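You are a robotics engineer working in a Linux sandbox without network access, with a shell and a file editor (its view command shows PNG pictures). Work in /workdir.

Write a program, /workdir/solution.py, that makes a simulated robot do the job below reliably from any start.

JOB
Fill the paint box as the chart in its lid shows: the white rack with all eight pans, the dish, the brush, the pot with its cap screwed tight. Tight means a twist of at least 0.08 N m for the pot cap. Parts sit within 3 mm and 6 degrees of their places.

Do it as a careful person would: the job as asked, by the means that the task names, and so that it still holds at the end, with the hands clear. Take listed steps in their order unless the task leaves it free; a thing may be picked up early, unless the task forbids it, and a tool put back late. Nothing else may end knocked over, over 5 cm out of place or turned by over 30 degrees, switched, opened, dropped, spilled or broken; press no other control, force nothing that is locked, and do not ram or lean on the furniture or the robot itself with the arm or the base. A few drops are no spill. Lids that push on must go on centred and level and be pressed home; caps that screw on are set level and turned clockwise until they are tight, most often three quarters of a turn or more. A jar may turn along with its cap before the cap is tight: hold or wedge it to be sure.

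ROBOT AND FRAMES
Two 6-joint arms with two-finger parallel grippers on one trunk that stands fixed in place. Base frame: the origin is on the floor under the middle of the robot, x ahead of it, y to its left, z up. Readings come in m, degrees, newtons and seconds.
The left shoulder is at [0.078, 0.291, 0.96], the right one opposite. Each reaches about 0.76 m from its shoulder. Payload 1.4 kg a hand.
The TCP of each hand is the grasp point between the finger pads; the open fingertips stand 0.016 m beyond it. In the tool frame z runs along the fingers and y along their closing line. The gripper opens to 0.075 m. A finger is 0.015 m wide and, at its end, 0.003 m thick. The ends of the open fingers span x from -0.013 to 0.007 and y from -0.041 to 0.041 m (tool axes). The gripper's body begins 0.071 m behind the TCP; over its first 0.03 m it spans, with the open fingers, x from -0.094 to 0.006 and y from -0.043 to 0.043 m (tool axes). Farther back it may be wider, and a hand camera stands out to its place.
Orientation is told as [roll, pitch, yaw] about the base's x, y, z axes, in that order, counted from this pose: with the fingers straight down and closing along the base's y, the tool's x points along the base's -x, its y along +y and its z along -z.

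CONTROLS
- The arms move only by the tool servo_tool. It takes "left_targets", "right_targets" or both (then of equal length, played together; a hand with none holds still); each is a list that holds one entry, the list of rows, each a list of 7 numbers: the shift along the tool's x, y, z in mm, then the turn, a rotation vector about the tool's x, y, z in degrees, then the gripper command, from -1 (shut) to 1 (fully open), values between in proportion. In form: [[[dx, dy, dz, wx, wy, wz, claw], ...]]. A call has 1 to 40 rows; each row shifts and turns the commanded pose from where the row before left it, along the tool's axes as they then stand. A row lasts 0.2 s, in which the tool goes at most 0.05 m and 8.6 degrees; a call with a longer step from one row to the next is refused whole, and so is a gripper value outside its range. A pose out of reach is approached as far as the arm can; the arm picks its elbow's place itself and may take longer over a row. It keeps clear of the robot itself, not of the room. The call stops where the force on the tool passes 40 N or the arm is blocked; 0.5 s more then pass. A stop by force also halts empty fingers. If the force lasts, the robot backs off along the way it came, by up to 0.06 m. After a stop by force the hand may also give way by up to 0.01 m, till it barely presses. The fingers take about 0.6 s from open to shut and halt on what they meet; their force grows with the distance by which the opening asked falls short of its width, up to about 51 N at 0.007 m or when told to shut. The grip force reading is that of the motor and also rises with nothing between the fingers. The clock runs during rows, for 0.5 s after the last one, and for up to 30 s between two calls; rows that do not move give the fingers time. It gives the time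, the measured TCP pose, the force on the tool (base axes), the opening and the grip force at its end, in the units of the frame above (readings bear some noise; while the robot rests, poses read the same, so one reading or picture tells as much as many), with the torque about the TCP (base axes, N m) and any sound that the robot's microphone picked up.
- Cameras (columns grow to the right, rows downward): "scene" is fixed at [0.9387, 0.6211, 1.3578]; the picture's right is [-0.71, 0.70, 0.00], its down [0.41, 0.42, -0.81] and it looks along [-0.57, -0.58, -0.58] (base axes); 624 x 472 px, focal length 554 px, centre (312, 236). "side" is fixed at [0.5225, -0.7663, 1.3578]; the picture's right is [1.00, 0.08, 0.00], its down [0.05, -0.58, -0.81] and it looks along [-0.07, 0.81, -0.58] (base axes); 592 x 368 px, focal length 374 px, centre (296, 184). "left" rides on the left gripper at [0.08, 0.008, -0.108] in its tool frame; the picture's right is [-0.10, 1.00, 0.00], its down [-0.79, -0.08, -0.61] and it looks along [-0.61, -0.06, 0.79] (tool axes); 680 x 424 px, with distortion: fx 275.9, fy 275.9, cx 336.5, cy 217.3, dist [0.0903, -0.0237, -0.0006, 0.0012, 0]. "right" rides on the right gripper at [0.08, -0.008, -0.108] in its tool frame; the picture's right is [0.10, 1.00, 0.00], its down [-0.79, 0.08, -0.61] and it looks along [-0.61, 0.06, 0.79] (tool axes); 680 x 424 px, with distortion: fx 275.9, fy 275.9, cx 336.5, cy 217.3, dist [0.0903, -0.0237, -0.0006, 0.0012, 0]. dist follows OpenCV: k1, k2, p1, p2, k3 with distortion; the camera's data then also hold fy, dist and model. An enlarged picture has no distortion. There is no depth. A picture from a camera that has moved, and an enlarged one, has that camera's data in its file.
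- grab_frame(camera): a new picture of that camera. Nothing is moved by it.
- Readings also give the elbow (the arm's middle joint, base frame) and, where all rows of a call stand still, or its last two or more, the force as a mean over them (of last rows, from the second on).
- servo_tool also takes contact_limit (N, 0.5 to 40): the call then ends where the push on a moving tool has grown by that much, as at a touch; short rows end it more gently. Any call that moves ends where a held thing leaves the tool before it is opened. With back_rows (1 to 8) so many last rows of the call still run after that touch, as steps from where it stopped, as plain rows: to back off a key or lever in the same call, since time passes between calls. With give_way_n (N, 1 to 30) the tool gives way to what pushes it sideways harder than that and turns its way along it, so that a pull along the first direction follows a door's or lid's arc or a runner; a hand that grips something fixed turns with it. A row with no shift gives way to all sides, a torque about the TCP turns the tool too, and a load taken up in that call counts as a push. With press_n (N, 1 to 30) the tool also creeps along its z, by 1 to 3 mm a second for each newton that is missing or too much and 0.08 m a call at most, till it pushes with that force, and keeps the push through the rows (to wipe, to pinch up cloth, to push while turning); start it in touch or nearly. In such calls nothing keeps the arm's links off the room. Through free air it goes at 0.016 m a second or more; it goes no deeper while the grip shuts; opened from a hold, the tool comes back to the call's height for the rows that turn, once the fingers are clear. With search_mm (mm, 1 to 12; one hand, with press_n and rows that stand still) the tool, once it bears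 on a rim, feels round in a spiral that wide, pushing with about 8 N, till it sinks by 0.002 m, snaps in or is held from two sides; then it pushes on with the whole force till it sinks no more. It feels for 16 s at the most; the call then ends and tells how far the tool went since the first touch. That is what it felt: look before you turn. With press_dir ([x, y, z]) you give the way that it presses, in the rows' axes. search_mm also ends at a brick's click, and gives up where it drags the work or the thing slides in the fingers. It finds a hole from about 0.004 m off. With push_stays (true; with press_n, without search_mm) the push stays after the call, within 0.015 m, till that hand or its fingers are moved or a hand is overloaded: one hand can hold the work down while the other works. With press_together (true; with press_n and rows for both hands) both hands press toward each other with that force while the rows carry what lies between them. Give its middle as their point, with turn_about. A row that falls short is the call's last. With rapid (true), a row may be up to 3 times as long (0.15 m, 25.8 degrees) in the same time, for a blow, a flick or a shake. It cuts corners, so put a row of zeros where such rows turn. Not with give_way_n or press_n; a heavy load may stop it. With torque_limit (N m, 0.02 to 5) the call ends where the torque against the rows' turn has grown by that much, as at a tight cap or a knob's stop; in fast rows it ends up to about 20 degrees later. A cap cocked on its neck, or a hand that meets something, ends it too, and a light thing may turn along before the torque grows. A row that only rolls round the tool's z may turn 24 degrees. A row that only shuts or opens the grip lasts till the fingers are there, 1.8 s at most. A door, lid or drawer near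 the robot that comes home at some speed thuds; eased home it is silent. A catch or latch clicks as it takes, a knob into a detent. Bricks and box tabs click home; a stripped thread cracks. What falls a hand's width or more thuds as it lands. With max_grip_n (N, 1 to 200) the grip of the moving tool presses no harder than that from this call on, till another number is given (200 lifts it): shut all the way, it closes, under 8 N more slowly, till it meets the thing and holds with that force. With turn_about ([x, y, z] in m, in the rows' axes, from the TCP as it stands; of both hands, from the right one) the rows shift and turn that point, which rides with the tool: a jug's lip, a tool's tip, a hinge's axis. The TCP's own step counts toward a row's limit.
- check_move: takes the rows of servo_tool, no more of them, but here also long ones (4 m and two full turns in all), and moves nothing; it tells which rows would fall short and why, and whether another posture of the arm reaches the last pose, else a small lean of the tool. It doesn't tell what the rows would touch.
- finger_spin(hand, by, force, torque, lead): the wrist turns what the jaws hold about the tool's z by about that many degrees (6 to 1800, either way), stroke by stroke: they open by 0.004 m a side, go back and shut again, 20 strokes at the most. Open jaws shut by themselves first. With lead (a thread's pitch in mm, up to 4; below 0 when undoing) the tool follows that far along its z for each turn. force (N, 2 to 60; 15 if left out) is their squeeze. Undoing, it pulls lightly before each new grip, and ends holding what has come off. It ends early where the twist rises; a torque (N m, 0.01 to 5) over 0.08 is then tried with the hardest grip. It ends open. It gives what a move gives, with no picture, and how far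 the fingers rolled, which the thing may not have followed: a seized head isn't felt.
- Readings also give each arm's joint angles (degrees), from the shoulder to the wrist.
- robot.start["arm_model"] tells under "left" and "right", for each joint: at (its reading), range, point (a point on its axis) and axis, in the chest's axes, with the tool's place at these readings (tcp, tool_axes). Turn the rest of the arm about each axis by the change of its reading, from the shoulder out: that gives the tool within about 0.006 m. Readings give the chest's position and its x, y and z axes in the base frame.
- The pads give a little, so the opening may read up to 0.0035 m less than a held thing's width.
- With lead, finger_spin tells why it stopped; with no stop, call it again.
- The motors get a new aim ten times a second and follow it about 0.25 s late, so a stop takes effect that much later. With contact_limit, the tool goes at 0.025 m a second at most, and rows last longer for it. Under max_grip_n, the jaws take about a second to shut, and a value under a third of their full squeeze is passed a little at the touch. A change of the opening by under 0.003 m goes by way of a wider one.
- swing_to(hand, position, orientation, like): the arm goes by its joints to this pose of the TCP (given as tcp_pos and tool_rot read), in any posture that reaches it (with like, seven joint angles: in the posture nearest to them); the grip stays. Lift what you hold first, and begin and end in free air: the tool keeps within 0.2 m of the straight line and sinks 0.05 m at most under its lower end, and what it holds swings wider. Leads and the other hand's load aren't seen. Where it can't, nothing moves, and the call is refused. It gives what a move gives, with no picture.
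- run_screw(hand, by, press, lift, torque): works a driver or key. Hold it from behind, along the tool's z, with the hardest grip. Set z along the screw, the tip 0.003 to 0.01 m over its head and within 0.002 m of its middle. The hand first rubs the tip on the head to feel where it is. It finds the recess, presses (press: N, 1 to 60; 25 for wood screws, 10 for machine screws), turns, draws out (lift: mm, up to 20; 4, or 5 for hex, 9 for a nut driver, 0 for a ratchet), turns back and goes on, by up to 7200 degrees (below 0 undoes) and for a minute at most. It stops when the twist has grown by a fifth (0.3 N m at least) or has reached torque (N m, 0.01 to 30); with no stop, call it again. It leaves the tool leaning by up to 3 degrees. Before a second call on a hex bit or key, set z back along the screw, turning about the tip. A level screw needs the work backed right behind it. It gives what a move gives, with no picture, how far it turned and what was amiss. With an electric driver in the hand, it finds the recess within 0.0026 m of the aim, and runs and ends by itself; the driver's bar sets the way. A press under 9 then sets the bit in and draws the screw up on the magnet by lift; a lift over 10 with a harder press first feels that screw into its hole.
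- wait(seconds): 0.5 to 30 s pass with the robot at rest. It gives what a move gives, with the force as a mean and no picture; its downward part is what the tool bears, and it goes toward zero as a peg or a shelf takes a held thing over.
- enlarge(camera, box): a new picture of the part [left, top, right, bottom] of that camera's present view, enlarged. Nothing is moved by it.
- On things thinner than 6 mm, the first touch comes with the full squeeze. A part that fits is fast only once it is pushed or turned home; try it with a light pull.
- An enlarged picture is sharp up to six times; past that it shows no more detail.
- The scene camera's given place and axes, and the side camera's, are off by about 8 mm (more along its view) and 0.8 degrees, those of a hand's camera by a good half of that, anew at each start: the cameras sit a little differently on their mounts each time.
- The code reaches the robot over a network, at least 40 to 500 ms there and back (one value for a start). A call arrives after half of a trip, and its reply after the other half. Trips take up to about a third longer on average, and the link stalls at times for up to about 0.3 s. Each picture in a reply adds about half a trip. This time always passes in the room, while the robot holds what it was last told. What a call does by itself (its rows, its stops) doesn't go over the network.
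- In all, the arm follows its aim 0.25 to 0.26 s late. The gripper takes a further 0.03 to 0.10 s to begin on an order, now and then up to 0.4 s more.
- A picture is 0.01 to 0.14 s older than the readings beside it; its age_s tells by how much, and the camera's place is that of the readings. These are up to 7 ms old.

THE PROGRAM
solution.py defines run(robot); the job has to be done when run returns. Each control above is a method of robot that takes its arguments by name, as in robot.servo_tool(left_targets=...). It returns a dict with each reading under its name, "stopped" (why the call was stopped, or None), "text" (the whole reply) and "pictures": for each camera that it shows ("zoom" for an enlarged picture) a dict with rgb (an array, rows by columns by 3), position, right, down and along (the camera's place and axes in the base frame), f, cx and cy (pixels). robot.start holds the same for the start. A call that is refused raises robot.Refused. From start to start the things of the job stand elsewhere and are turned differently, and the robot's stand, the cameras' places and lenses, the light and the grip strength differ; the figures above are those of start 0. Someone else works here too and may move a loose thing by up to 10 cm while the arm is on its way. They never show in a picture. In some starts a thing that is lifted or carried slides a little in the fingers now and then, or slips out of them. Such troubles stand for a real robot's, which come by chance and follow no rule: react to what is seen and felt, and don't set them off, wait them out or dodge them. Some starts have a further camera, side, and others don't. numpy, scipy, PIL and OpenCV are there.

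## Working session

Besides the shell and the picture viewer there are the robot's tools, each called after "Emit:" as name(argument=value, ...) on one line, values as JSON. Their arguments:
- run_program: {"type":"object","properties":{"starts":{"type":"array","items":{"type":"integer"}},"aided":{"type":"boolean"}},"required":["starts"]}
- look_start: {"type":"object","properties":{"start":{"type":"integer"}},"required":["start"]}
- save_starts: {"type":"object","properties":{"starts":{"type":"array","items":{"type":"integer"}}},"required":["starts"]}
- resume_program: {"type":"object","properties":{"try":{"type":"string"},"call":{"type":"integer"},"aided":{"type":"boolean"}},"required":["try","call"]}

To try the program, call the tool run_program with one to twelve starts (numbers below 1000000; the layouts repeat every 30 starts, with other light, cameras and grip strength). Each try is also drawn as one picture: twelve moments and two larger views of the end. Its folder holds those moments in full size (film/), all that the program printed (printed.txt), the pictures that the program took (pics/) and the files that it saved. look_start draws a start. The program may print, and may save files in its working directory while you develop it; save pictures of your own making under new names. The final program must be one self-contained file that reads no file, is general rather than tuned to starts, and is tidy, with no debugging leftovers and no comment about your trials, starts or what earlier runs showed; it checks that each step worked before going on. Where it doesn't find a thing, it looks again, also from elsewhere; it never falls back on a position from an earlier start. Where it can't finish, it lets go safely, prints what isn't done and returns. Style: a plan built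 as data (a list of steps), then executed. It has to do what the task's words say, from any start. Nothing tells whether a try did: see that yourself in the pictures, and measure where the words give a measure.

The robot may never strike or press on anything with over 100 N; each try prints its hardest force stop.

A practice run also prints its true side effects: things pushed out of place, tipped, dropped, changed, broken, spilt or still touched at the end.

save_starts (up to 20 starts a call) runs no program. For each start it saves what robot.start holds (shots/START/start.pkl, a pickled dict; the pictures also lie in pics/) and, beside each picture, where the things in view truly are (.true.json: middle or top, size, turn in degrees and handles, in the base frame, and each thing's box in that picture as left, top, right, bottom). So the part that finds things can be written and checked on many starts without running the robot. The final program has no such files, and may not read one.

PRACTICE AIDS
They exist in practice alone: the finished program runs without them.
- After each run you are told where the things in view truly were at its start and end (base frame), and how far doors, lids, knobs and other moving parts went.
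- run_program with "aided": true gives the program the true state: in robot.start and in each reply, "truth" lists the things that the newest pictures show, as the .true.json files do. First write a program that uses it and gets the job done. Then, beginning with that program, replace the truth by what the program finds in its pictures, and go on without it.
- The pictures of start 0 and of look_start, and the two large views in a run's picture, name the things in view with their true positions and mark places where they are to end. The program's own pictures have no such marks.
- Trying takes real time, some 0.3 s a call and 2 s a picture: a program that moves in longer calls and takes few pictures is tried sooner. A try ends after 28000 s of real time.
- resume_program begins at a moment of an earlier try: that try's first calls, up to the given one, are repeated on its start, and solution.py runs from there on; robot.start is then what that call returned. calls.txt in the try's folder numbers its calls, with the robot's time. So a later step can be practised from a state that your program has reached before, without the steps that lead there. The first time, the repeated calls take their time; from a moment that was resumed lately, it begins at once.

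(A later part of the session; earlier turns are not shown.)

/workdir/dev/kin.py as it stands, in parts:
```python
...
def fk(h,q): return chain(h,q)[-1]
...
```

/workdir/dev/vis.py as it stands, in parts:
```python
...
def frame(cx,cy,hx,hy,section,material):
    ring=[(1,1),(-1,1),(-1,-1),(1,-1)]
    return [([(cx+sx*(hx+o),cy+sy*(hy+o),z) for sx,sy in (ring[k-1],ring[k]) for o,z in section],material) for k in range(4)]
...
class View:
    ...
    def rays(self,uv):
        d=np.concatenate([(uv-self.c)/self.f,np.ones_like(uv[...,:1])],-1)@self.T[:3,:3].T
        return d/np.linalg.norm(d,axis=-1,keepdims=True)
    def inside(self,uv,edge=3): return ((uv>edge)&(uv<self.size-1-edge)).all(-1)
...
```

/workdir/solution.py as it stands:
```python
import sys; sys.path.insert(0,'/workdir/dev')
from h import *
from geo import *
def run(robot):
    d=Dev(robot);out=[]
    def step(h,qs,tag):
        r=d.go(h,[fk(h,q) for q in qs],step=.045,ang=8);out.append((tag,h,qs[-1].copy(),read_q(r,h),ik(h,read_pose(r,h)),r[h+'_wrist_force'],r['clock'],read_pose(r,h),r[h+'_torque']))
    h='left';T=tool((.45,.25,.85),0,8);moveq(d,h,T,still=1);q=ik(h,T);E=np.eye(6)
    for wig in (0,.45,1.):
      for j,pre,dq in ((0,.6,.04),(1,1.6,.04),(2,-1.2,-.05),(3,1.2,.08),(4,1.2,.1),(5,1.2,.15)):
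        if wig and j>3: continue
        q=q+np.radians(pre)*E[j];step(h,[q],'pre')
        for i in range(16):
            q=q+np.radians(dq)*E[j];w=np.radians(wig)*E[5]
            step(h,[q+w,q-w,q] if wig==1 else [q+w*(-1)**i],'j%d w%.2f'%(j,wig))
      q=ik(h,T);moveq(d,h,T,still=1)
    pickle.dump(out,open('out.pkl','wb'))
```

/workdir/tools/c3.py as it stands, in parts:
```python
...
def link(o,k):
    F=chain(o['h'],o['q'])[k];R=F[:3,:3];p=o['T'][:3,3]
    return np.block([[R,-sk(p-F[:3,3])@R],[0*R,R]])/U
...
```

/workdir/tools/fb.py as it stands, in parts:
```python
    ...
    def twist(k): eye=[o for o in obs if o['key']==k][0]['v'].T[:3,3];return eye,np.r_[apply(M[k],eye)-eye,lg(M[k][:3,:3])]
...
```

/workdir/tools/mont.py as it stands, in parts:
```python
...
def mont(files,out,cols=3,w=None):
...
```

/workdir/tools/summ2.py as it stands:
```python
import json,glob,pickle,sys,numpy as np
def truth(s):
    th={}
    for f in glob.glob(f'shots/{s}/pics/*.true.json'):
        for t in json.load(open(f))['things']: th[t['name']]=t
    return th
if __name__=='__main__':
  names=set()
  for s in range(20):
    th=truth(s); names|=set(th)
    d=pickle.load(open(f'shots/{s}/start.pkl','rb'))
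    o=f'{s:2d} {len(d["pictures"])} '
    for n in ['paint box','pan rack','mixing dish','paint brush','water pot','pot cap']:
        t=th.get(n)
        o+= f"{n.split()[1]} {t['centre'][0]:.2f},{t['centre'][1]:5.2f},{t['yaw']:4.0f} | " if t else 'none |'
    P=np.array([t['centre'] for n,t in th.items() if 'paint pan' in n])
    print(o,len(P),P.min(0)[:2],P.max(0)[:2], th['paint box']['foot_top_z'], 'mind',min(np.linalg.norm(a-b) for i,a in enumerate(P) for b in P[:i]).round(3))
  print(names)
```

View /workdir/view/a.png

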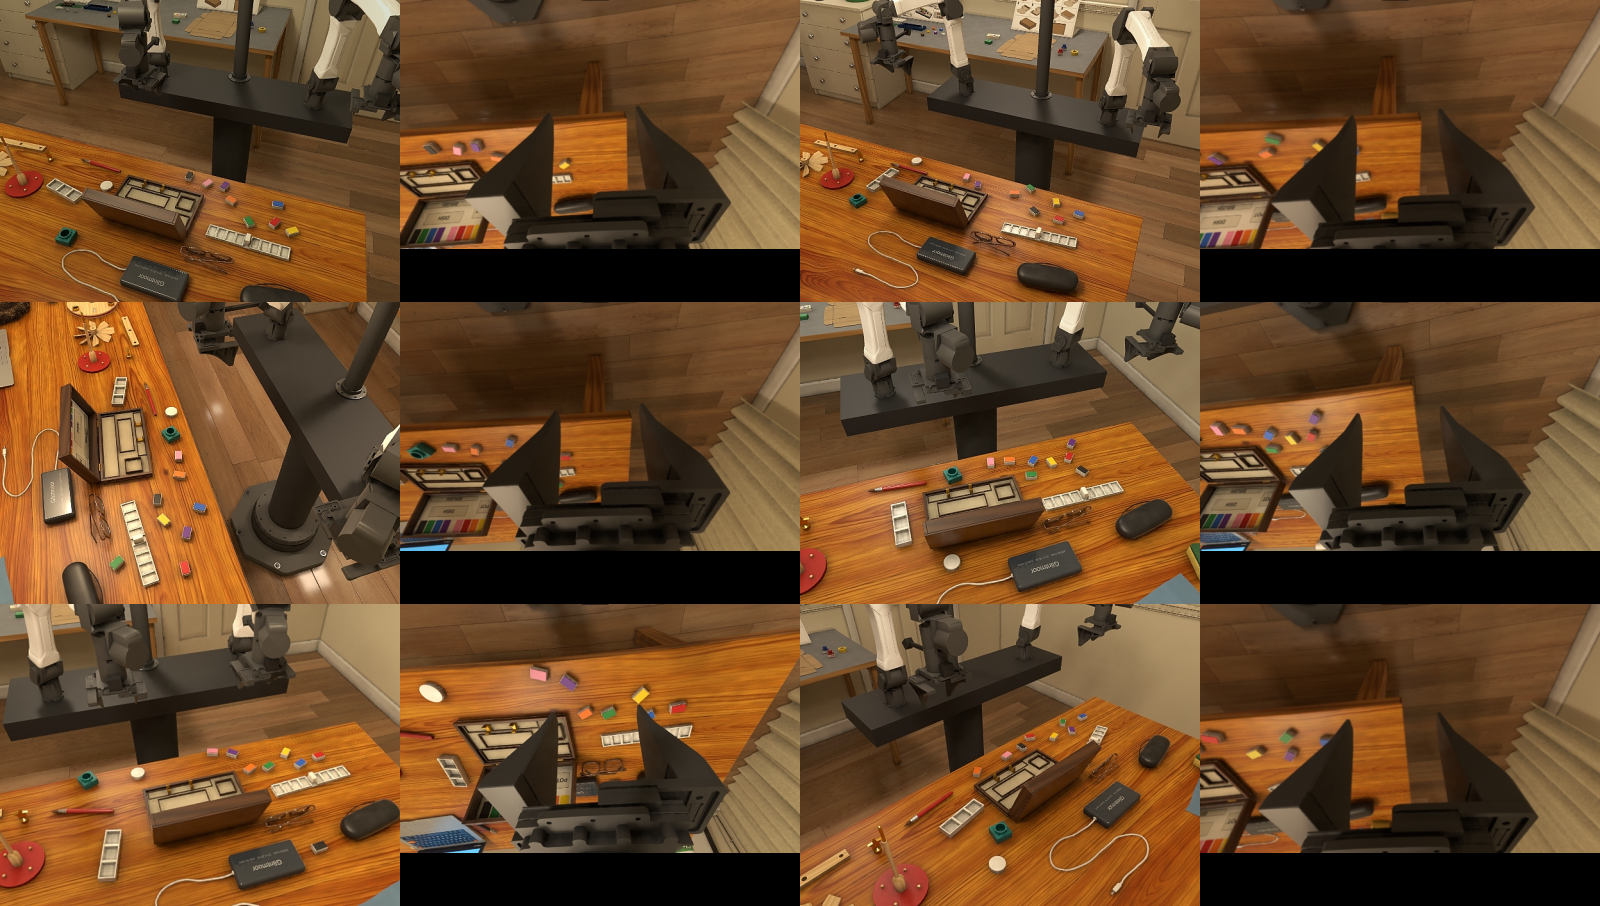

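```bash
mkdir -p /workdir/src; cd /workdir; cat > src/a_frames.py <<'E'
"""Fills the paint box as the chart in its lid shows.

The parts are found by colour and measured by fitting their edges to the pictures. One Kalman
filter holds the places of the parts together with the errors of the arms and the cameras. The job
is a list of steps (see make_plan); each is carried out, looked at, and repeated if it did not hold.
Lengths are in metres, except in the tables of shapes and grips, which are in millimetres.
"""
import itertools
from collections import namedtuple

import cv2
import numpy as np
from scipy.optimize import linear_sum_assignment
from scipy.spatial import ConvexHull
from scipy.spatial.transform import Rotation

MM = 1e-3
DEG = np.pi / 180
TABLE = 0.76
SIDE = {"left": 1, "right": -1}
UP = np.array([0.0, 0.0, 1.0])


class Trouble(Exception):
    """A step could not be carried out as planned."""


# ---------------------------------------------------------------- poses and the arms' kinematics

DOWN = np.diag([-1.0, 1.0, -1.0])
LIMITS = np.array([[-148, 173], [-88, 118], [2, 175], [-88, 88], [2, 178], [-118, 118]]) * DEG
UPPER_ARM, FOREARM, FOREARM_BEND = 0.264, np.hypot(0.245, 0.06), np.arctan2(0.245, 0.06)
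WRIST_TO_TCP = np.array([0.1663, 0.0, -0.044])


def turn(vector):
    return cv2.Rodrigues(np.asarray(vector, float))[0]


def turn_vector(R):
    return Rotation.from_matrix(R).as_rotvec()


def Rx(a):
    return np.array([[1, 0, 0], [0, np.cos(a), -np.sin(a)], [0, np.sin(a), np.cos(a)]])


def Ry(a):
    return np.array([[np.cos(a), 0, np.sin(a)], [0, 1, 0], [-np.sin(a), 0, np.cos(a)]])


def Rz(a):
    return np.array([[np.cos(a), -np.sin(a), 0], [np.sin(a), np.cos(a), 0], [0, 0, 1]])


def pose(R=np.eye(3), p=(0, 0, 0)):
    T = np.eye(4)
    T[:3, :3], T[:3, 3] = R, p
    return T


def shift(x=0.0, y=0.0, z=0.0):
    return pose(p=(x, y, z))


def on_table(x, y, yaw):
    return pose(Rz(yaw), (x, y, TABLE))


def yaw_of(T):
    return np.arctan2(T[1, 0], T[0, 0])


def inverse(T):
    return pose(T[:3, :3].T, -T[:3, :3].T @ T[:3, 3])


def apply(T, points):
    return points @ T[:3, :3].T + T[:3, 3]


def nudge(T, twist):
    """T shifted, and turned about its own origin, along the outer axes."""
    return pose(turn(twist[3:]) @ T[:3, :3], T[:3, 3] + twist[:3])


def offset(T, origin):
    """The twist that nudges origin to T."""
    return np.r_[T[:3, 3] - origin[:3, 3], turn_vector(T[:3, :3] @ origin[:3, :3].T)]


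def lever(arm):
    """Carries a twist over to a point that lies `arm` from its pivot."""
    A = np.eye(6)
    A[:3, 3:] = np.cross(arm, np.eye(3))
    return A


def spread(xy, z, tilt, yaw):
    """The covariance of a twist from its deviations in mm and degrees."""
    return np.diag([xy * MM, xy * MM, z * MM, tilt * DEG, tilt * DEG, yaw * DEG]) ** 2


def tool_axes(heading, lean):
    """Fingers down, leaning towards the heading, and closing across it."""
    return Rz(heading) @ Ry(-lean) @ DOWN


def shoulder(hand):
    return np.array([0.06, 0.3 * SIDE[hand], 0.96])


def links(hand, q):
    """The frames of the six joints and of the TCP."""
    s = SIDE[hand]
    steps = (pose(Rz(-s * q[0]), shoulder(hand)), pose(Ry(q[1]), (0.02, 0, 0)),
             pose(Ry(q[2] - np.pi / 2), (0, 0, UPPER_ARM)), pose(Ry(q[3]), (0.245, 0, 0.06)),
             pose(Rz(s * (q[4] - np.pi / 2)), (0.074, 0, 0)), pose(Rx(-s * q[5])),
             pose(Ry(np.pi / 2), WRIST_TO_TCP))
    return np.array(list(itertools.accumulate(steps, np.matmul)))


def forward(hand, q):
    return links(hand, q)[-1]


def jacobian(hand, q, point):
    """The twist at a point of the hand for a turn of each joint."""
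    F, s = links(hand, q), SIDE[hand]
    axes = np.array([-s * F[0, :3, 2], F[1, :3, 1], F[2, :3, 1], F[3, :3, 1], s * F[4, :3, 2], -s * F[5, :3, 0]])
    return np.vstack([np.cross(axes, point - F[:6, :3, 3]).T, axes.T])


def joints(hand, T):
    """The joint angles for a pose of the TCP, or None if it is too far."""
    s = SIDE[hand]
    R = T[:3, :3] @ Ry(-np.pi / 2)
    wrist = T[:3, 3] - R @ WRIST_TO_TCP - shoulder(hand)
    heading = np.arctan2(wrist[1], wrist[0])
    R = Rz(-heading) @ R
    yaw, pitch = np.arcsin(np.clip(R[1, 0], -1, 1)), np.arctan2(-R[2, 0], R[0, 0])
    R = Rz(-yaw) @ Ry(-pitch) @ R
    out, up = np.hypot(*wrist[:2]) - 0.02 - 0.074 * np.cos(pitch), wrist[2] + 0.074 * np.sin(pitch)
    cosine = (out ** 2 + up ** 2 - UPPER_ARM ** 2 - FOREARM ** 2) / (2 * UPPER_ARM * FOREARM)
    if abs(cosine) > 1:
        return None
    bend = np.arccos(cosine)
    lift = np.arctan2(out, up) - np.arctan2(FOREARM * np.sin(bend), UPPER_ARM + FOREARM * cosine)
    elbow = bend - FOREARM_BEND + np.pi / 2
    return np.array([-s * heading, lift, elbow, pitch - lift - elbow + np.pi / 2,
                     np.pi / 2 + s * yaw, -s * np.arctan2(R[2, 1], R[1, 1])])


def room(q):
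    """Degrees that a posture keeps from the joints' stops and from the stretched arm."""
    if q is None:
        return -1.0
    stretch = q[2] + FOREARM_BEND - np.pi / 2 - 12 * DEG
    return min((q - LIMITS[:, 0]).min(), (LIMITS[:, 1] - q).min(), stretch / 2) / DEG
E
cat > src/b_shapes.py <<'E'
# ---------------------------------------------------------------- shapes of the parts and the hand

COLOURS = {
    "table": (170, 98, 28), "white": (205, 185, 150), "hollow": (165, 145, 115), "wood": (78, 50, 32),
    "lining": (170, 145, 100), "brass": (170, 115, 20), "teal": (36, 100, 76), "handle": (165, 40, 28),
    "steel": (160, 140, 110), "hair": (85, 48, 28), "hand": (42, 35, 28), "paper": (150, 130, 95),
    "yellow": (225, 170, 25), "orange": (225, 95, 28), "red": (185, 35, 28), "pink": (228, 130, 128),
    "purple": (90, 42, 85), "blue": (42, 72, 125), "green": (52, 105, 42), "black": (48, 42, 34)}
PAINTS = ("yellow", "orange", "red", "pink", "purple", "blue", "green", "black")


class Shape:
    """A union of convex solids, each given by its corners and material, with points along its edges."""

    def __init__(self, solids, step):
        planes, first, materials, points, tangents, skin = [], [], [], [], [], []
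        for corners, material in solids:
            corners = np.asarray(corners, float) * MM
            hull = ConvexHull(corners)
            _, faces, face_of = np.unique(hull.equations.round(5) + 0.0, axis=0, return_index=True, return_inverse=True)
            face_of = face_of.ravel()
            first.append(len(planes))
            planes += list(hull.equations[faces])
            materials += [material] * len(faces)
            for i, k in np.argwhere(face_of[:, None] < face_of[hull.neighbors]):
                a, b = corners[np.delete(hull.simplices[i], k)]
                length = np.linalg.norm(b - a)
                if length > 0.4 * step * MM:
                    n = max(1, round(length / (step * MM)))
                    points.append(a + np.outer((np.arange(n) + 0.5) / n, b - a))
                    tangents.append(np.tile((b - a) / length, (n, 1)))
            skin += list(corners[hull.simplices])
        self.planes, self.first = np.array(planes, np.float32), np.array(first)
        self.solid_of = np.searchsorted(self.first, np.arange(len(planes)), side="right") - 1
        self.materials, self.triangles = np.array(materials), np.array(skin)
        self.low, self.high = self.triangles.min((0, 1)), self.triangles.max((0, 1))
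        self.middle, self.radius = (self.low + self.high) / 2, np.linalg.norm(self.high - self.low) / 2
        points, tangents = np.vstack(points), np.vstack(tangents)
        across = np.cross(tangents, [0.31, 0.53, 0.79])
        across /= np.linalg.norm(across, axis=1)[:, None]
        around = [np.cos(a) * across + np.sin(a) * np.cross(tangents, across) for a in np.arange(8) * np.pi / 4]
        exposed = np.any([self.distance(points + 0.1 * MM * way) > 0 for way in around], axis=0)
        self.points, self.tangents = points[exposed], tangents[exposed]

    def distance(self, points):
        heights = points.astype(np.float32) @ self.planes[:, :3].T + self.planes[:, 3]
        return np.maximum.reduceat(heights, self.first, axis=1).min(1)

    def cast(self, eye, rays):
        """How far each ray goes before it hits, and the face that it hits."""
        slope = rays.astype(np.float32) @ self.planes[:, :3].T
        with np.errstate(divide="ignore", invalid="ignore"):
            t = -(self.planes[:, :3] @ eye + self.planes[:, 3]).astype(np.float32) / slope
        entry = np.where(slope < 0, t, np.float32(0))
        near = np.maximum.reduceat(entry, self.first, axis=1)
        far = np.minimum.reduceat(np.where(slope < 0, np.float32(9), t), self.first, axis=1)
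        near[(near > far) | (near <= 0)] = 9
        return near.min(1), np.where(self.solid_of == near.argmin(1)[:, None], entry, -1).argmax(1)

    def skin(self, gap):
        """Points all over the surface, about `gap` apart."""
        weights = np.array([(i, j, 12 - i - j) for i in range(13) for j in range(13 - i)]) / 12
        points = (weights @ self.triangles).reshape(-1, 3)
        points = np.vstack([self.triangles.reshape(-1, 3), points[self.distance(points) > -0.1 * MM]])
        return points[np.unique(np.floor(points / gap), axis=0, return_index=True)[1]]


def block(xs, ys, zs, material):
    return [(list(itertools.product(xs, ys, zs)), material)]


def slab(hx, hy, z0, z1, material):
    return block((-hx, hx), (-hy, hy), (z0, z1), material)


def walls(x, y, hx, hy, z0, z1, thick, material, bevel=0.0, drop=0.0):
    """Four walls round an opening of half-sizes hx and hy, bevelled on the inside."""
    section = [(0, z0), (0, z1 - drop), (bevel, z1), (thick, z1), (thick, z0)]
    ring = [(1, 1), (-1, 1), (-1, -1), (1, -1)]
    return [([(x + sx * (hx + out), y + sy * (hy + out), z) for sx, sy in (ring[k - 1], ring[k])
              for out, z in section], material) for k in range(4)]


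def lathe(profile, material, sides=16):
    angles = np.arange(sides) * 2 * np.pi / sides
    return [([(r * np.cos(a), r * np.sin(a), z) for r, z in profile for a in angles], material)]


def tube(inner, outer, z0, z1, material, sides=20):
    angles = np.arange(sides + 1) * 2 * np.pi / sides
    return [([(r * np.cos(a), r * np.sin(a), z) for a in angles[k:k + 2] for r in (inner, outer)
              for z in (z0, z1)], material) for k in range(sides)]


def placed(T, solids):
    return [(apply(T, np.asarray(corners, float) * MM) / MM, material) for corners, material in solids]


# The box's x points from its front to its hinge; long things lie along their own y; z is 0 underneath.
LINING = 8.2
WELLS = [side * (20.5 + 25.5 * k) for side, k in [(1, 3), (1, 2), (1, 1), (1, 0), (-1, 0), (-1, 1), (-1, 2), (-1, 3)]]
POCKETS = {"rack": (39.5, 0, 18.3, 111.4, 13.2), "dish": (-8, -30, 18.3, 60.5, 12.2),
           "pot": (-21, 85, 20.3, 20.3, 16.2), "brush": (-48, -30, 9.6, 81.4, 10.8)}
HINGE = pose(Ry(110 * DEG), (0.0695, 0, 0.018))
BRUSH_AXIS = pose(Rx(-np.pi / 2), (0, 0, 0.006))


def box_shape():
    solids = walls(0, 0, 61, 118.3, 0.8, 17.7, 6.7, "wood") + slab(61, 118.3, 0.8, LINING, "lining")
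    for x, y, hx, hy, rim in POCKETS.values():
        solids += walls(x, y, hx, hy, LINING, rim, 3.1, "wood", 0.3, 1)
    x = POCKETS["brush"][0]
    for y in (0, -60):
        for xs, zs in (((x - 9.4, x + 9.4), (LINING, 15.7)), ((x - 9.4, x - 6.9), (15.7, 26)), ((x + 6.9, x + 9.4), (15.7, 26))):
            solids += block(xs, (y - 3.9, y + 3.9), zs, "brass")
    return Shape(solids, 4)


def lid_shape():
    return Shape(placed(HINGE, walls(-69.5, 0, 61, 118.3, 0, 30, 6.7, "wood")
                        + block((-137.5, -1.5), (-125, 125), (26, 30), "wood")), 6)


def rack_shape():
    solids = slab(18.1, 109.4, 0.8, 3.4, "hollow") + slab(11.6, 5.3, 3.4, 26.5, "white")
    for y in WELLS:
        solids += walls(0, y, 15.2, 9.5, 3.4, 9.4, 2.9, "white", 0.8, 3.7)
    return Shape(solids, 2.5)


def dish_shape():
    solids = slab(16.3, 58.2, 0.8, 2.3, "hollow")
    for y in (-40.1, 0, 40.1):
        solids += walls(0, y, 16.3, 18.1, 0.8, 15.8, 1.8, "white")
    return Shape(solids, 2.5)


def brush_shape():
    return Shape(placed(BRUSH_AXIS, lathe([(4, 78), (5.6, 65), (5.6, -38)], "handle")
                        + lathe([(5.5, -38), (4, -58)], "steel")
                        + lathe([(4, -58), (4.3, -65), (0.3, -79)], "hair")), 2.5)


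def pan_shape(paint):
    return Shape(slab(14.85, 9.35, 0.8, 14, "white") + slab(14.65, 9.15, 14, 14.3, paint), 1.2)


def pot_shape():
    return Shape(slab(19.9, 19.9, 0.8, 20.1, "teal") + tube(11.6, 14.5, 20.1, 27.8, "teal"), 2)


def cap_shape():
    return Shape(lathe([(18.6, 0.8), (18.6, 10.7), (18.4, 11.5)], "white", 32), 2)


def finger_shape(side):
    """In the tool's frame with the hand shut: sections of z, back x, front x, inner y and outer y."""
    sections = [(16, -5.7, 6.5, 0, 2.85), (-10.4, -27.7, 6.3, 0.5, 7.6), (-20, -37.6, 6.6, 1.5, 11.2),
                (-41.9, -55.4, 6.4, 2.3, 20.5), (-55, -96, 6.5, 2, 26), (-70, -96, 6.5, 2, 26)]
    return Shape([([(x, side * y, z) for z, *sizes in sections[k:k + 2] for x in sizes[:2] for y in sizes[2:]], "hand")
                  for k in range(5)], 1.5)


FINGERS = {side: finger_shape(side) for side in (-1, 1)}
PALM = Shape(block((-94, 6.5), (-43, 43), (-87, -69), "hand") + block((-72, -16), (-28, 28), (-195, -87), "hand"), 8)
CAMERA = Shape(block((68, 104), (-24, 24), (-140, -103), "hand") + block((-16, 70), (-14, 14), (-135, -108), "hand"), 8)


def hand_items(T, width):
    return [(FINGERS[side], T @ shift(y=side * width / 2)) for side in (-1, 1)] + [(PALM, T)]
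E
cat > tools/build.py <<'E'
import glob,sys
src=[open(f).read().strip('\n') for f in sorted(glob.glob('/workdir/src/[a-z]_*.py'))]
text='\n\n\n'.join(src)+'\n'
open('/workdir/dev/sol.py','w').write(text)
if 'final' in sys.argv: open('/workdir/solution.py','w').write(text)
print(len(text.splitlines()),'lines')
E
python tools/build.py; cd dev; python - <<'E'
import time;t=time.time()
from sol import *
print(time.time()-t);t=time.time()
for f in (box_shape,lid_shape,rack_shape,dish_shape,brush_shape,pot_shape,cap_shape): s=f();print(f.__name__,len(s.planes),len(s.points),round(time.time()-t,2))
print(len(FINGERS[1].skin(.008)),len(PALM.skin(.014)),len(CAMERA.skin(.014)))
import kin
q=np.array([.3,.7,1.3,.8,1.7,.4]);print(np.abs(kin.fk('left',q)-forward('left',q)).max(),joints('left',forward('left',q)))
T=forward('left',q);d=np.r_[1,2,3,4,5,6]*1e-6;print(offset(forward('left',q+d),T)*1e6,jacobian('left',q,T[:3,3])@d*1e6)
w=np.r_[0,0,0,.1,.2,.3];print(lever(np.array([1,2,3.]))@w,np.cross(w[3:],[1,2,3]))
E
```

```text
331 lines
0.4082789421081543
box_shape 178 3208 0.04
lid_shape 30 864 0.05
rack_shape 236 2628 0.09
dish_shape 78 1232 0.1
brush_shape 86 1120 0.11
pot_shape 126 720 0.12
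cap_shape 66 384 0.13
245 297 104
0.0 [0.3 0.7 1.3 0.8 1.7 0.4]
[-1.7773  0.6692 -1.9363  5.0278  7.0563  6.2811] [-1.7773  0.6692 -1.9364  5.0278  7.0563  6.2812]
[ 0.  -0.   0.   0.1  0.2  0.3] [ 0. -0.  0.]
```

```bash
cd /workdir; cat > src/d_parts.py <<'E'
# ---------------------------------------------------------------- the parts and how they can be held

# A grip: the headings that the hand may have on the part, the width between the pads, the height of
# the lowest fingertip corner, and how far each finger stands off before it shuts.
Grip = namedtuple("Grip", "headings width tips gap")
# A kind of part: its main colour and that colour's half-sizes and height, the turns that leave it
# looking the same, its grips, and the squeeze in newtons.
Kind = namedtuple("Kind", "colour patch turns grips squeeze")


def spins(count):
    return [pose(Rz(2 * np.pi * k / count)) for k in range(count)]


ROLLS = [shift(z=0.006) @ pose(Ry(a * DEG)) @ shift(z=-0.006) for a in (0, -12, 12, -24, 24, -36, 36)]
KINDS = {
    "box": Kind("lining", (60, 118, 9), spins(1), [], 0),
    "rack": Kind("white", (18, 111, 8), spins(2), [Grip((0,), 10.6, 20.5, 5), Grip((90,), 23.3, 15, 5)], 40),
    "dish": Kind("white", (18, 60, 12), spins(2), [Grip((0,), 42, 7.5, 5), Grip((90,), 36, 7.5, 6)], 25),
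    "brush": Kind("handle", (5, 60, 8), ROLLS, [Grip((90, -90), 11.5, 2, 7)], 20),
    "pot": Kind("teal", (20, 20, 20), spins(4), [Grip((0,), 40, 10.5, 7)], 25),
    "cap": Kind("white", (15, 15, 12), spins(24), [Grip((0,), 37, 4, 7)], 25),
    "pan": Kind(None, (13, 8, 15), spins(2), [Grip((0,), 19, 7.5, 6), Grip((90,), 30, 7.5, 6)], 20)}
LEANS = np.array([0, 8, 16, 24, 30, 36, 42, -10, -20]) * DEG
PAD = np.array([-0.001, 0, 0.0115])
TIP_CORNERS = np.array([[-0.0057, 0, 0.016], [0.0065, 0, 0.016]])


def grasps(kind):
    """Each way to hold a part: the grip, its lean, and the tool's pose in the part's frame."""
    for grip in kind.grips:
        for heading, lean in itertools.product(grip.headings, LEANS):
            R = tool_axes(heading * DEG, lean)
            yield grip, lean, pose(R, (*-(R @ PAD)[:2], grip.tips * MM - (TIP_CORNERS @ R[2]).min()))


def with_margin(points):
    return np.c_[points, np.minimum(0.06 * np.linalg.norm(points - [0, 0, 0.016], axis=1), 0.008)]


FINGER_SKIN = {side: with_margin(np.vstack([shape.skin(0.009), shape.points[shape.points[:, 2] > -0.005][::2]]))
               for side, shape in FINGERS.items()}
BODY_SKIN = with_margin(np.vstack([PALM.skin(0.014), CAMERA.skin(0.014)]))
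# Points and radii along the forearm and the wrist's motors, by link.
ARM_BALLS = {2: [(0.245 * t, 0, 0.06, 0.045) for t in (0.4, 0.6, 0.8, 1)],
             3: [(0.074, 0, z, 0.04) for z in (0, 0.03, 0.06)] + [(0.035, 0, 0.06, 0.04)]}


def body_points(hand, q, width):
    """Points on the arm and the hand, each with the distance that it should keep from things."""
    frames = links(hand, q)
    skin = np.vstack([FINGER_SKIN[side] + [0, side * width / 2, 0, 0] for side in (-1, 1)] + [BODY_SKIN])
    groups = [(frames[-1], skin)] + [(frames[link], np.array(balls)) for link, balls in ARM_BALLS.items()]
    return np.vstack([np.c_[apply(T, points[:, :3]), points[:, 3]] for T, points in groups])


def clearance(points, obstacles, enough=0.02):
    """The least room that points with margins have to the table and the obstacles."""
    least = min(enough, (points[:, 2] - points[:, 3]).min() - TABLE)
    for shape, T in obstacles:
        local = apply(inverse(T), points[:, :3])
        near = np.maximum(shape.low - local, local - shape.high).max(1) - points[:, 3] < least
        if near.any():
            least = min(least, (shape.distance(local[near]) - points[near, 3]).min())
    return least
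E
python tools/build.py; cat > tools/reach.py <<'E'
import sys,time; sys.path.insert(0,'dev');sys.path.insert(0,'tools')
from sol import *
from summ2 import truth
NAME={'paint box':'box','pan rack':'rack','mixing dish':'dish','paint brush':'brush','water pot':'pot','pot cap':'cap'}
SH=dict(box=box_shape(),rack=rack_shape(),dish=dish_shape(),brush=brush_shape(),pot=pot_shape(),cap=cap_shape(),pan=pan_shape('red'),lid=lid_shape())
def tp(t): return on_table(*t['centre'][:2],(t['yaw']+90)*DEG)
for st in range(20):
    th=truth(st);P={}
    for n,t in th.items():
        if n in NAME: P[NAME[n]]=(NAME[n],tp(t))
        elif 'paint pan' in n: P[n.split()[0]]=('pan',tp(t))
    B=P['box'][1];R=P['rack'][1]
    if R[0,0]<0: R=R@pose(Rz(np.pi))
    P['lid']=('lid',B)
    tgt={k:B@shift(v[0]*MM,v[1]*MM,(.016 if k=='brush' else .0078)) for k,v in POCKETS.items()};tgt['cap']=tgt['pot']@shift(z=.024)
    for c,y in zip(PAINTS,WELLS): tgt[c]=R@shift(0,y*MM,.003)
    out=''
    for n in [*PAINTS,'rack','dish','brush','pot','cap']:
        if n not in P: out+=f' {n}:missing';continue
        kn,T=P[n];k=KINDS[kn];obs=[(SH[a],b) for m,(a,b) in P.items() if m!=n and not(n in('rack','dish','brush','pot','cap') and a=='pan')]
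        picks={};places={}
        for i,(grip,lean,G) in enumerate(grasps(k)):
            for h in SIDE:
                for D,W,w in ((picks,T,grip.width+2*grip.gap),(places,tgt[n],grip.width)):
                    for S in k.turns[::2 if n=='cap' else 1]:
                        q=joints(h,W@S@G)
                        if room(q)>3 and room(joints(h,shift(z=.02)@W@S@G))>1 and clearance(body_points(h,q,w*MM),obs)>-.0005: D[h,i]=(abs(lean),grip);break
        both=[(picks[x][0],x[0]) for x in picks if x in places]
        if both:
            l,h=min(both)
            if l>25*DEG: out+=f' {n}:{h[0]}{l/DEG:.0f}'
        else: out+=f' {n}:STAGE' if picks and places else f' {n}:NOPICK{T[:2,3].round(2)}' if places else f' {n}:NOPLACE'
    print(st,out,flush=True)
E
time python tools/reach.py
```

```text
398 lines
0  rack:l42 pot:NOPICK[ 0.71 -0.16] cap:r30
1  pink:l36 purple:l36 blue:l30 green:l30 black:l30 rack:STAGE pot:NOPICK[ 0.78 -0.25] cap:r30
2  rack:l36
3  pink:l36 purple:l36 rack:STAGE cap:r36
4 
5  pink:l36 purple:l36 blue:l30 green:l30 black:l36 rack:STAGE dish:STAGE pot:NOPICK[ 0.73 -0.35] cap:r30
6  black:l36 rack:r30
7  pink:l36 purple:l36 blue:l30 green:l42 black:STAGE rack:NOPLACE dish:r30 pot:l36 cap:l36
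8  rack:l42 dish:r30
9  rack:STAGE cap:NOPICK[ 0.64 -0.22]
10  pink:l36 purple:l36 rack:STAGE pot:l30 cap:r36
11  rack:l42
12  yellow:STAGE pink:l36 purple:l36 blue:l30 green:l30 black:l30 rack:STAGE dish:NOPICK[ 0.76 -0.36] pot:r30 cap:r30
13  black:l42 pot:l30
14  pink:l36 purple:l36 green:l30 black:l30 rack:STAGE
15  dish:r36
16  cap:NOPICK[ 0.62 -0.1 ]
17 
18  orange:STAGE pink:l36 blue:l30 green:l36 black:r36 rack:STAGE pot:NOPICK[ 0.64 -0.35] cap:r42
19  pink:l36 rack:l36 pot:NOPICK[ 0.58 -0.26]
real	0m8.405s
user	0m8.679s
sys	0m0.052s
```

```bash
cd /workdir; cat > tools/reach2.py <<'E'
import sys,time; sys.path.insert(0,'dev');sys.path.insert(0,'tools')
from sol import *
from summ2 import truth
NAME={'paint box':'box','pan rack':'rack','mixing dish':'dish','paint brush':'brush','water pot':'pot','pot cap':'cap'}
SH=dict(box=box_shape(),rack=rack_shape(),dish=dish_shape(),brush=brush_shape(),pot=pot_shape(),cap=cap_shape(),pan=pan_shape('red'),lid=lid_shape())
def tp(t): return on_table(*t['centre'][:2],(t['yaw']+90)*DEG)
def layout(st):
    th=truth(st);P={}
    for n,t in th.items():
        if n in NAME: P[NAME[n]]=(NAME[n],tp(t))
        elif 'paint pan' in n: P[n.split()[0]]=('pan',tp(t))
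    P['lid']=('lid',P['box'][1]);return P,th
if __name__=='__main__':
  ims=[]
  for st in range(20):
    P,th=layout(st);im=np.full((300,450,3),255,np.uint8);f=lambda X:np.c_[(.48-X[:,1])*450,(.87-X[:,0])*450].astype(np.int32)
    for h in SIDE:
        for r in (.53,.69): cv2.circle(im,tuple(map(int,f(shoulder(h)[None])[0])),int(r*450),(225,225,225))
    for n,t in th.items():
        if n not in NAME and 'paint' not in n:
            c=np.array([[a,b,0] for a,b in((1,1),(1,-1),(-1,-1),(-1,1))])*t['size']/2@Rz(t['yaw']*DEG).T+t['centre'];cv2.polylines(im,[f(c)],True,(0,160,200))
    for n,(k,T) in P.items():
        h=cv2.convexHull(f(apply(T,SH[k].points)));col=COLOURS[n] if k=='pan' else dict(box=(120,80,50),lid=(60,30,10),rack=(150,150,150),dish=(180,180,220),brush=(220,0,0),pot=(0,150,130),cap=(255,0,255))[k];cv2.fillPoly(im,[h],col[::-1])
    cv2.putText(im,str(st),(3,20),0,.7,(0,0,0),2);cv2.rectangle(im,(0,0),(449,299),(0,0,0));ims.append(im)
  from mont import mont
  mont(ims,'view/a.png',4,400)
  print({n:t['size'] for s in range(20) for n,t in truth(s).items() if n not in NAME and 'paint' not in n})
E
python tools/reach2.py
```

```text
{'gold star': [0.032, 0.018, 0.045], 'folded glasses': [0.138, 0.05, 0.041], 'cross beam': [0.184, 0.024, 0.01]}
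```

View /workdir/view/a.png

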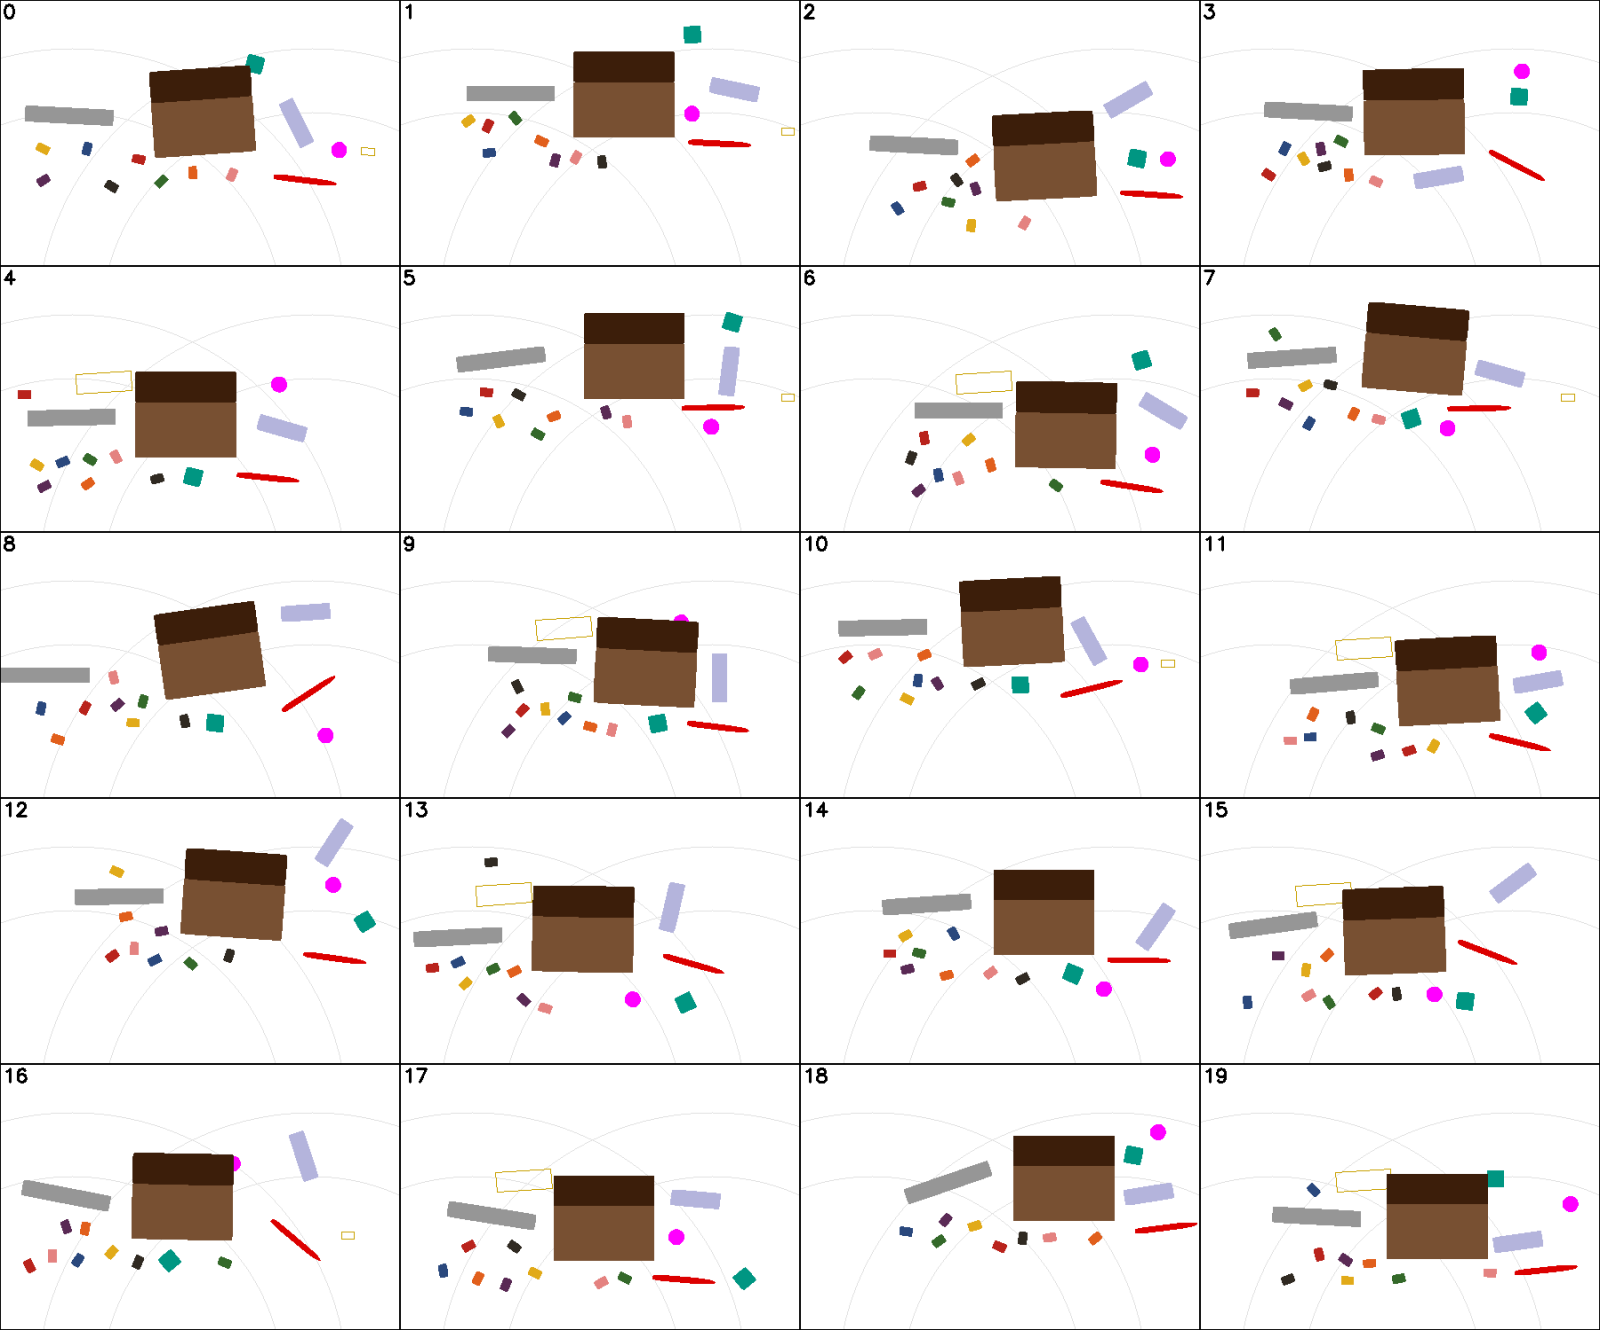

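```bash
cd /workdir; cat > tools/reach3.py <<'E'
from reach2 import *
for st,n,fam in ((0,'pot','neck'),(0,'pot','body'),(1,'pot','neck'),(1,'pot','body'),(5,'pot','neck'),(9,'cap','cap'),(16,'cap','cap'),(19,'pot','neck'),(19,'pot','body'),(18,'pot','neck'),(12,'dish','wall')):
    P,th=layout(st);T=P[n][1];obs=[(SH[P[m][0]],P[m][1]) for m in ('box','lid',*(['cap'] if n=='pot' else []))];res=[]
    if fam=='neck': F=[(h,29,21.5,0,0) for h in range(0,360,10)]
    if fam=='cap': F=[(h,37,3,0,0) for h in range(0,360,10)]
    if fam=='body': F=[(h+e,40,11,o,0) for h in range(0,360,90) for e in (-25,-12,0,12,25) for o in (0,-12)]
    if fam=='wall': F=[(h,36,8,o,0) for h in (90,270) for o in (0,-40,-50)]+[(h,2,9,0,y) for h in (0,180) for y in (-59,59,20,-20)]
    for hd,w,z,ox,oy in F:
      for lean in range(-44,57,4):
        for tilt in (0,-8,8):
          R=Rz(hd*DEG)@Rx(tilt*DEG)@Ry(-lean*DEG)@DOWN;G=pose(R,np.r_[-(R@PAD)[:2],z*MM-(TIP_CORNERS@R[2]).min()+abs(np.sin(tilt*DEG))*w/2*MM*.5]+Rz(hd*DEG)@[ox*MM,oy*MM,0])
          for h in ('right',):
            q=joints(h,T@G)
            if room(q)>1: res.append((round(clearance(body_points(h,q,(w+10)*MM),obs)*1e3,1),round(float(room(q)),1),int((hd+yaw_of(T)/DEG+180)%360-180),lean,tilt,ox))
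    print(st,n,fam,(inverse(P['box'][1])@T)[:2,3].round(3),len(res),'free',sum(r[0]>0 for r in res),'level',sorted([r for r in res if r[4]==0],key=lambda r:-min(r[0],r[1]))[:2],'tilted',sorted(res,key=lambda r:-min(r[0],r[1]))[:1])
E
cd /workdir; PYTHONPATH=$PYTHONPATH:tools python tools/reach3.py | sed 's/np.float[0-9]*//g'
```

```text
0 pot neck [ 0.148 -0.139] 83 free 0 level [((-7.6), 5.8, -15, 48, 0, 0), ((-8.0), 6.8, 5, 44, 0, 0)] tilted [((-7.0), 6.8, 45, 56, 8, 0)]
0 pot body [ 0.148 -0.139] 101 free 0 level [((-9.0), 3.6, 50, 52, 0, 0), ((-9.5), 8.0, 50, 52, 0, -12)] tilted [((-5.0), 2.7, 63, 52, -8, -12)]
1 pot neck [ 0.188 -0.171] 0 free 0 level [] tilted []
1 pot body [ 0.188 -0.171] 6 free 0 level [((-11.3), 4.3, 3, 56, 0, -12), ((-11.3), 1.7, 15, 56, 0, -12)] tilted [((-11.3), 4.3, 3, 56, 0, -12)]
5 pot neck [ 0.123 -0.245] 75 free 47 level [(20.0, 11.0, -7, 48, 0, 0), (20.0, 10.6, 3, 48, 0, 0)] tilted [((18.3), 12.0, -17, 48, 8, 0)]
9 cap cap [ 0.143 -0.083] 351 free 0 level [((-8.1), 7.4, -110, -40, 0, 0), ((-8.5), 3.8, 0, 24, 0, 0)] tilted [((-8.1), 7.4, -110, -40, 0, 0)]
16 cap cap [ 0.123 -0.124] 322 free 0 level [((-5.1), 2.3, -98, -36, 0, 0), ((-8.0), 4.3, -98, -40, 0, 0)] tilted [((-4.9), 9.8, -98, -28, 8, 0)]
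19 pot neck [ 0.133 -0.146] 888 free 65 level [((7.8), 13.8, -101, -40, 0, 0), ((7.7), 14.1, -101, -36, 0, 0)] tilted [((11.5), 11.6, -91, -36, 8, 0)]
19 pot body [ 0.133 -0.146] 1085 free 30 level [((5.8), 16.2, -103, -36, 0, 0), ((4.6), 8.9, -116, -36, 0, 0)] tilted [((8.2), 13.4, 89, 48, -8, -12)]
18 pot neck [ 0.096 -0.174] 361 free 112 level [((16.1), 22.2, 39, 48, 0, 0), ((18.0), 15.8, 49, 48, 0, 0)] tilted [((18.3), 22.6, 49, 48, -8, 0)]
12 dish wall [ 0.185 -0.241] 20 free 3 level [((-8.0), 3.6, -33, 48, 0, -40), ((-9.8), 7.9, -33, 48, 0, -50)] tilted [((3.8), 5.3, -33, 44, 8, -40)]
```

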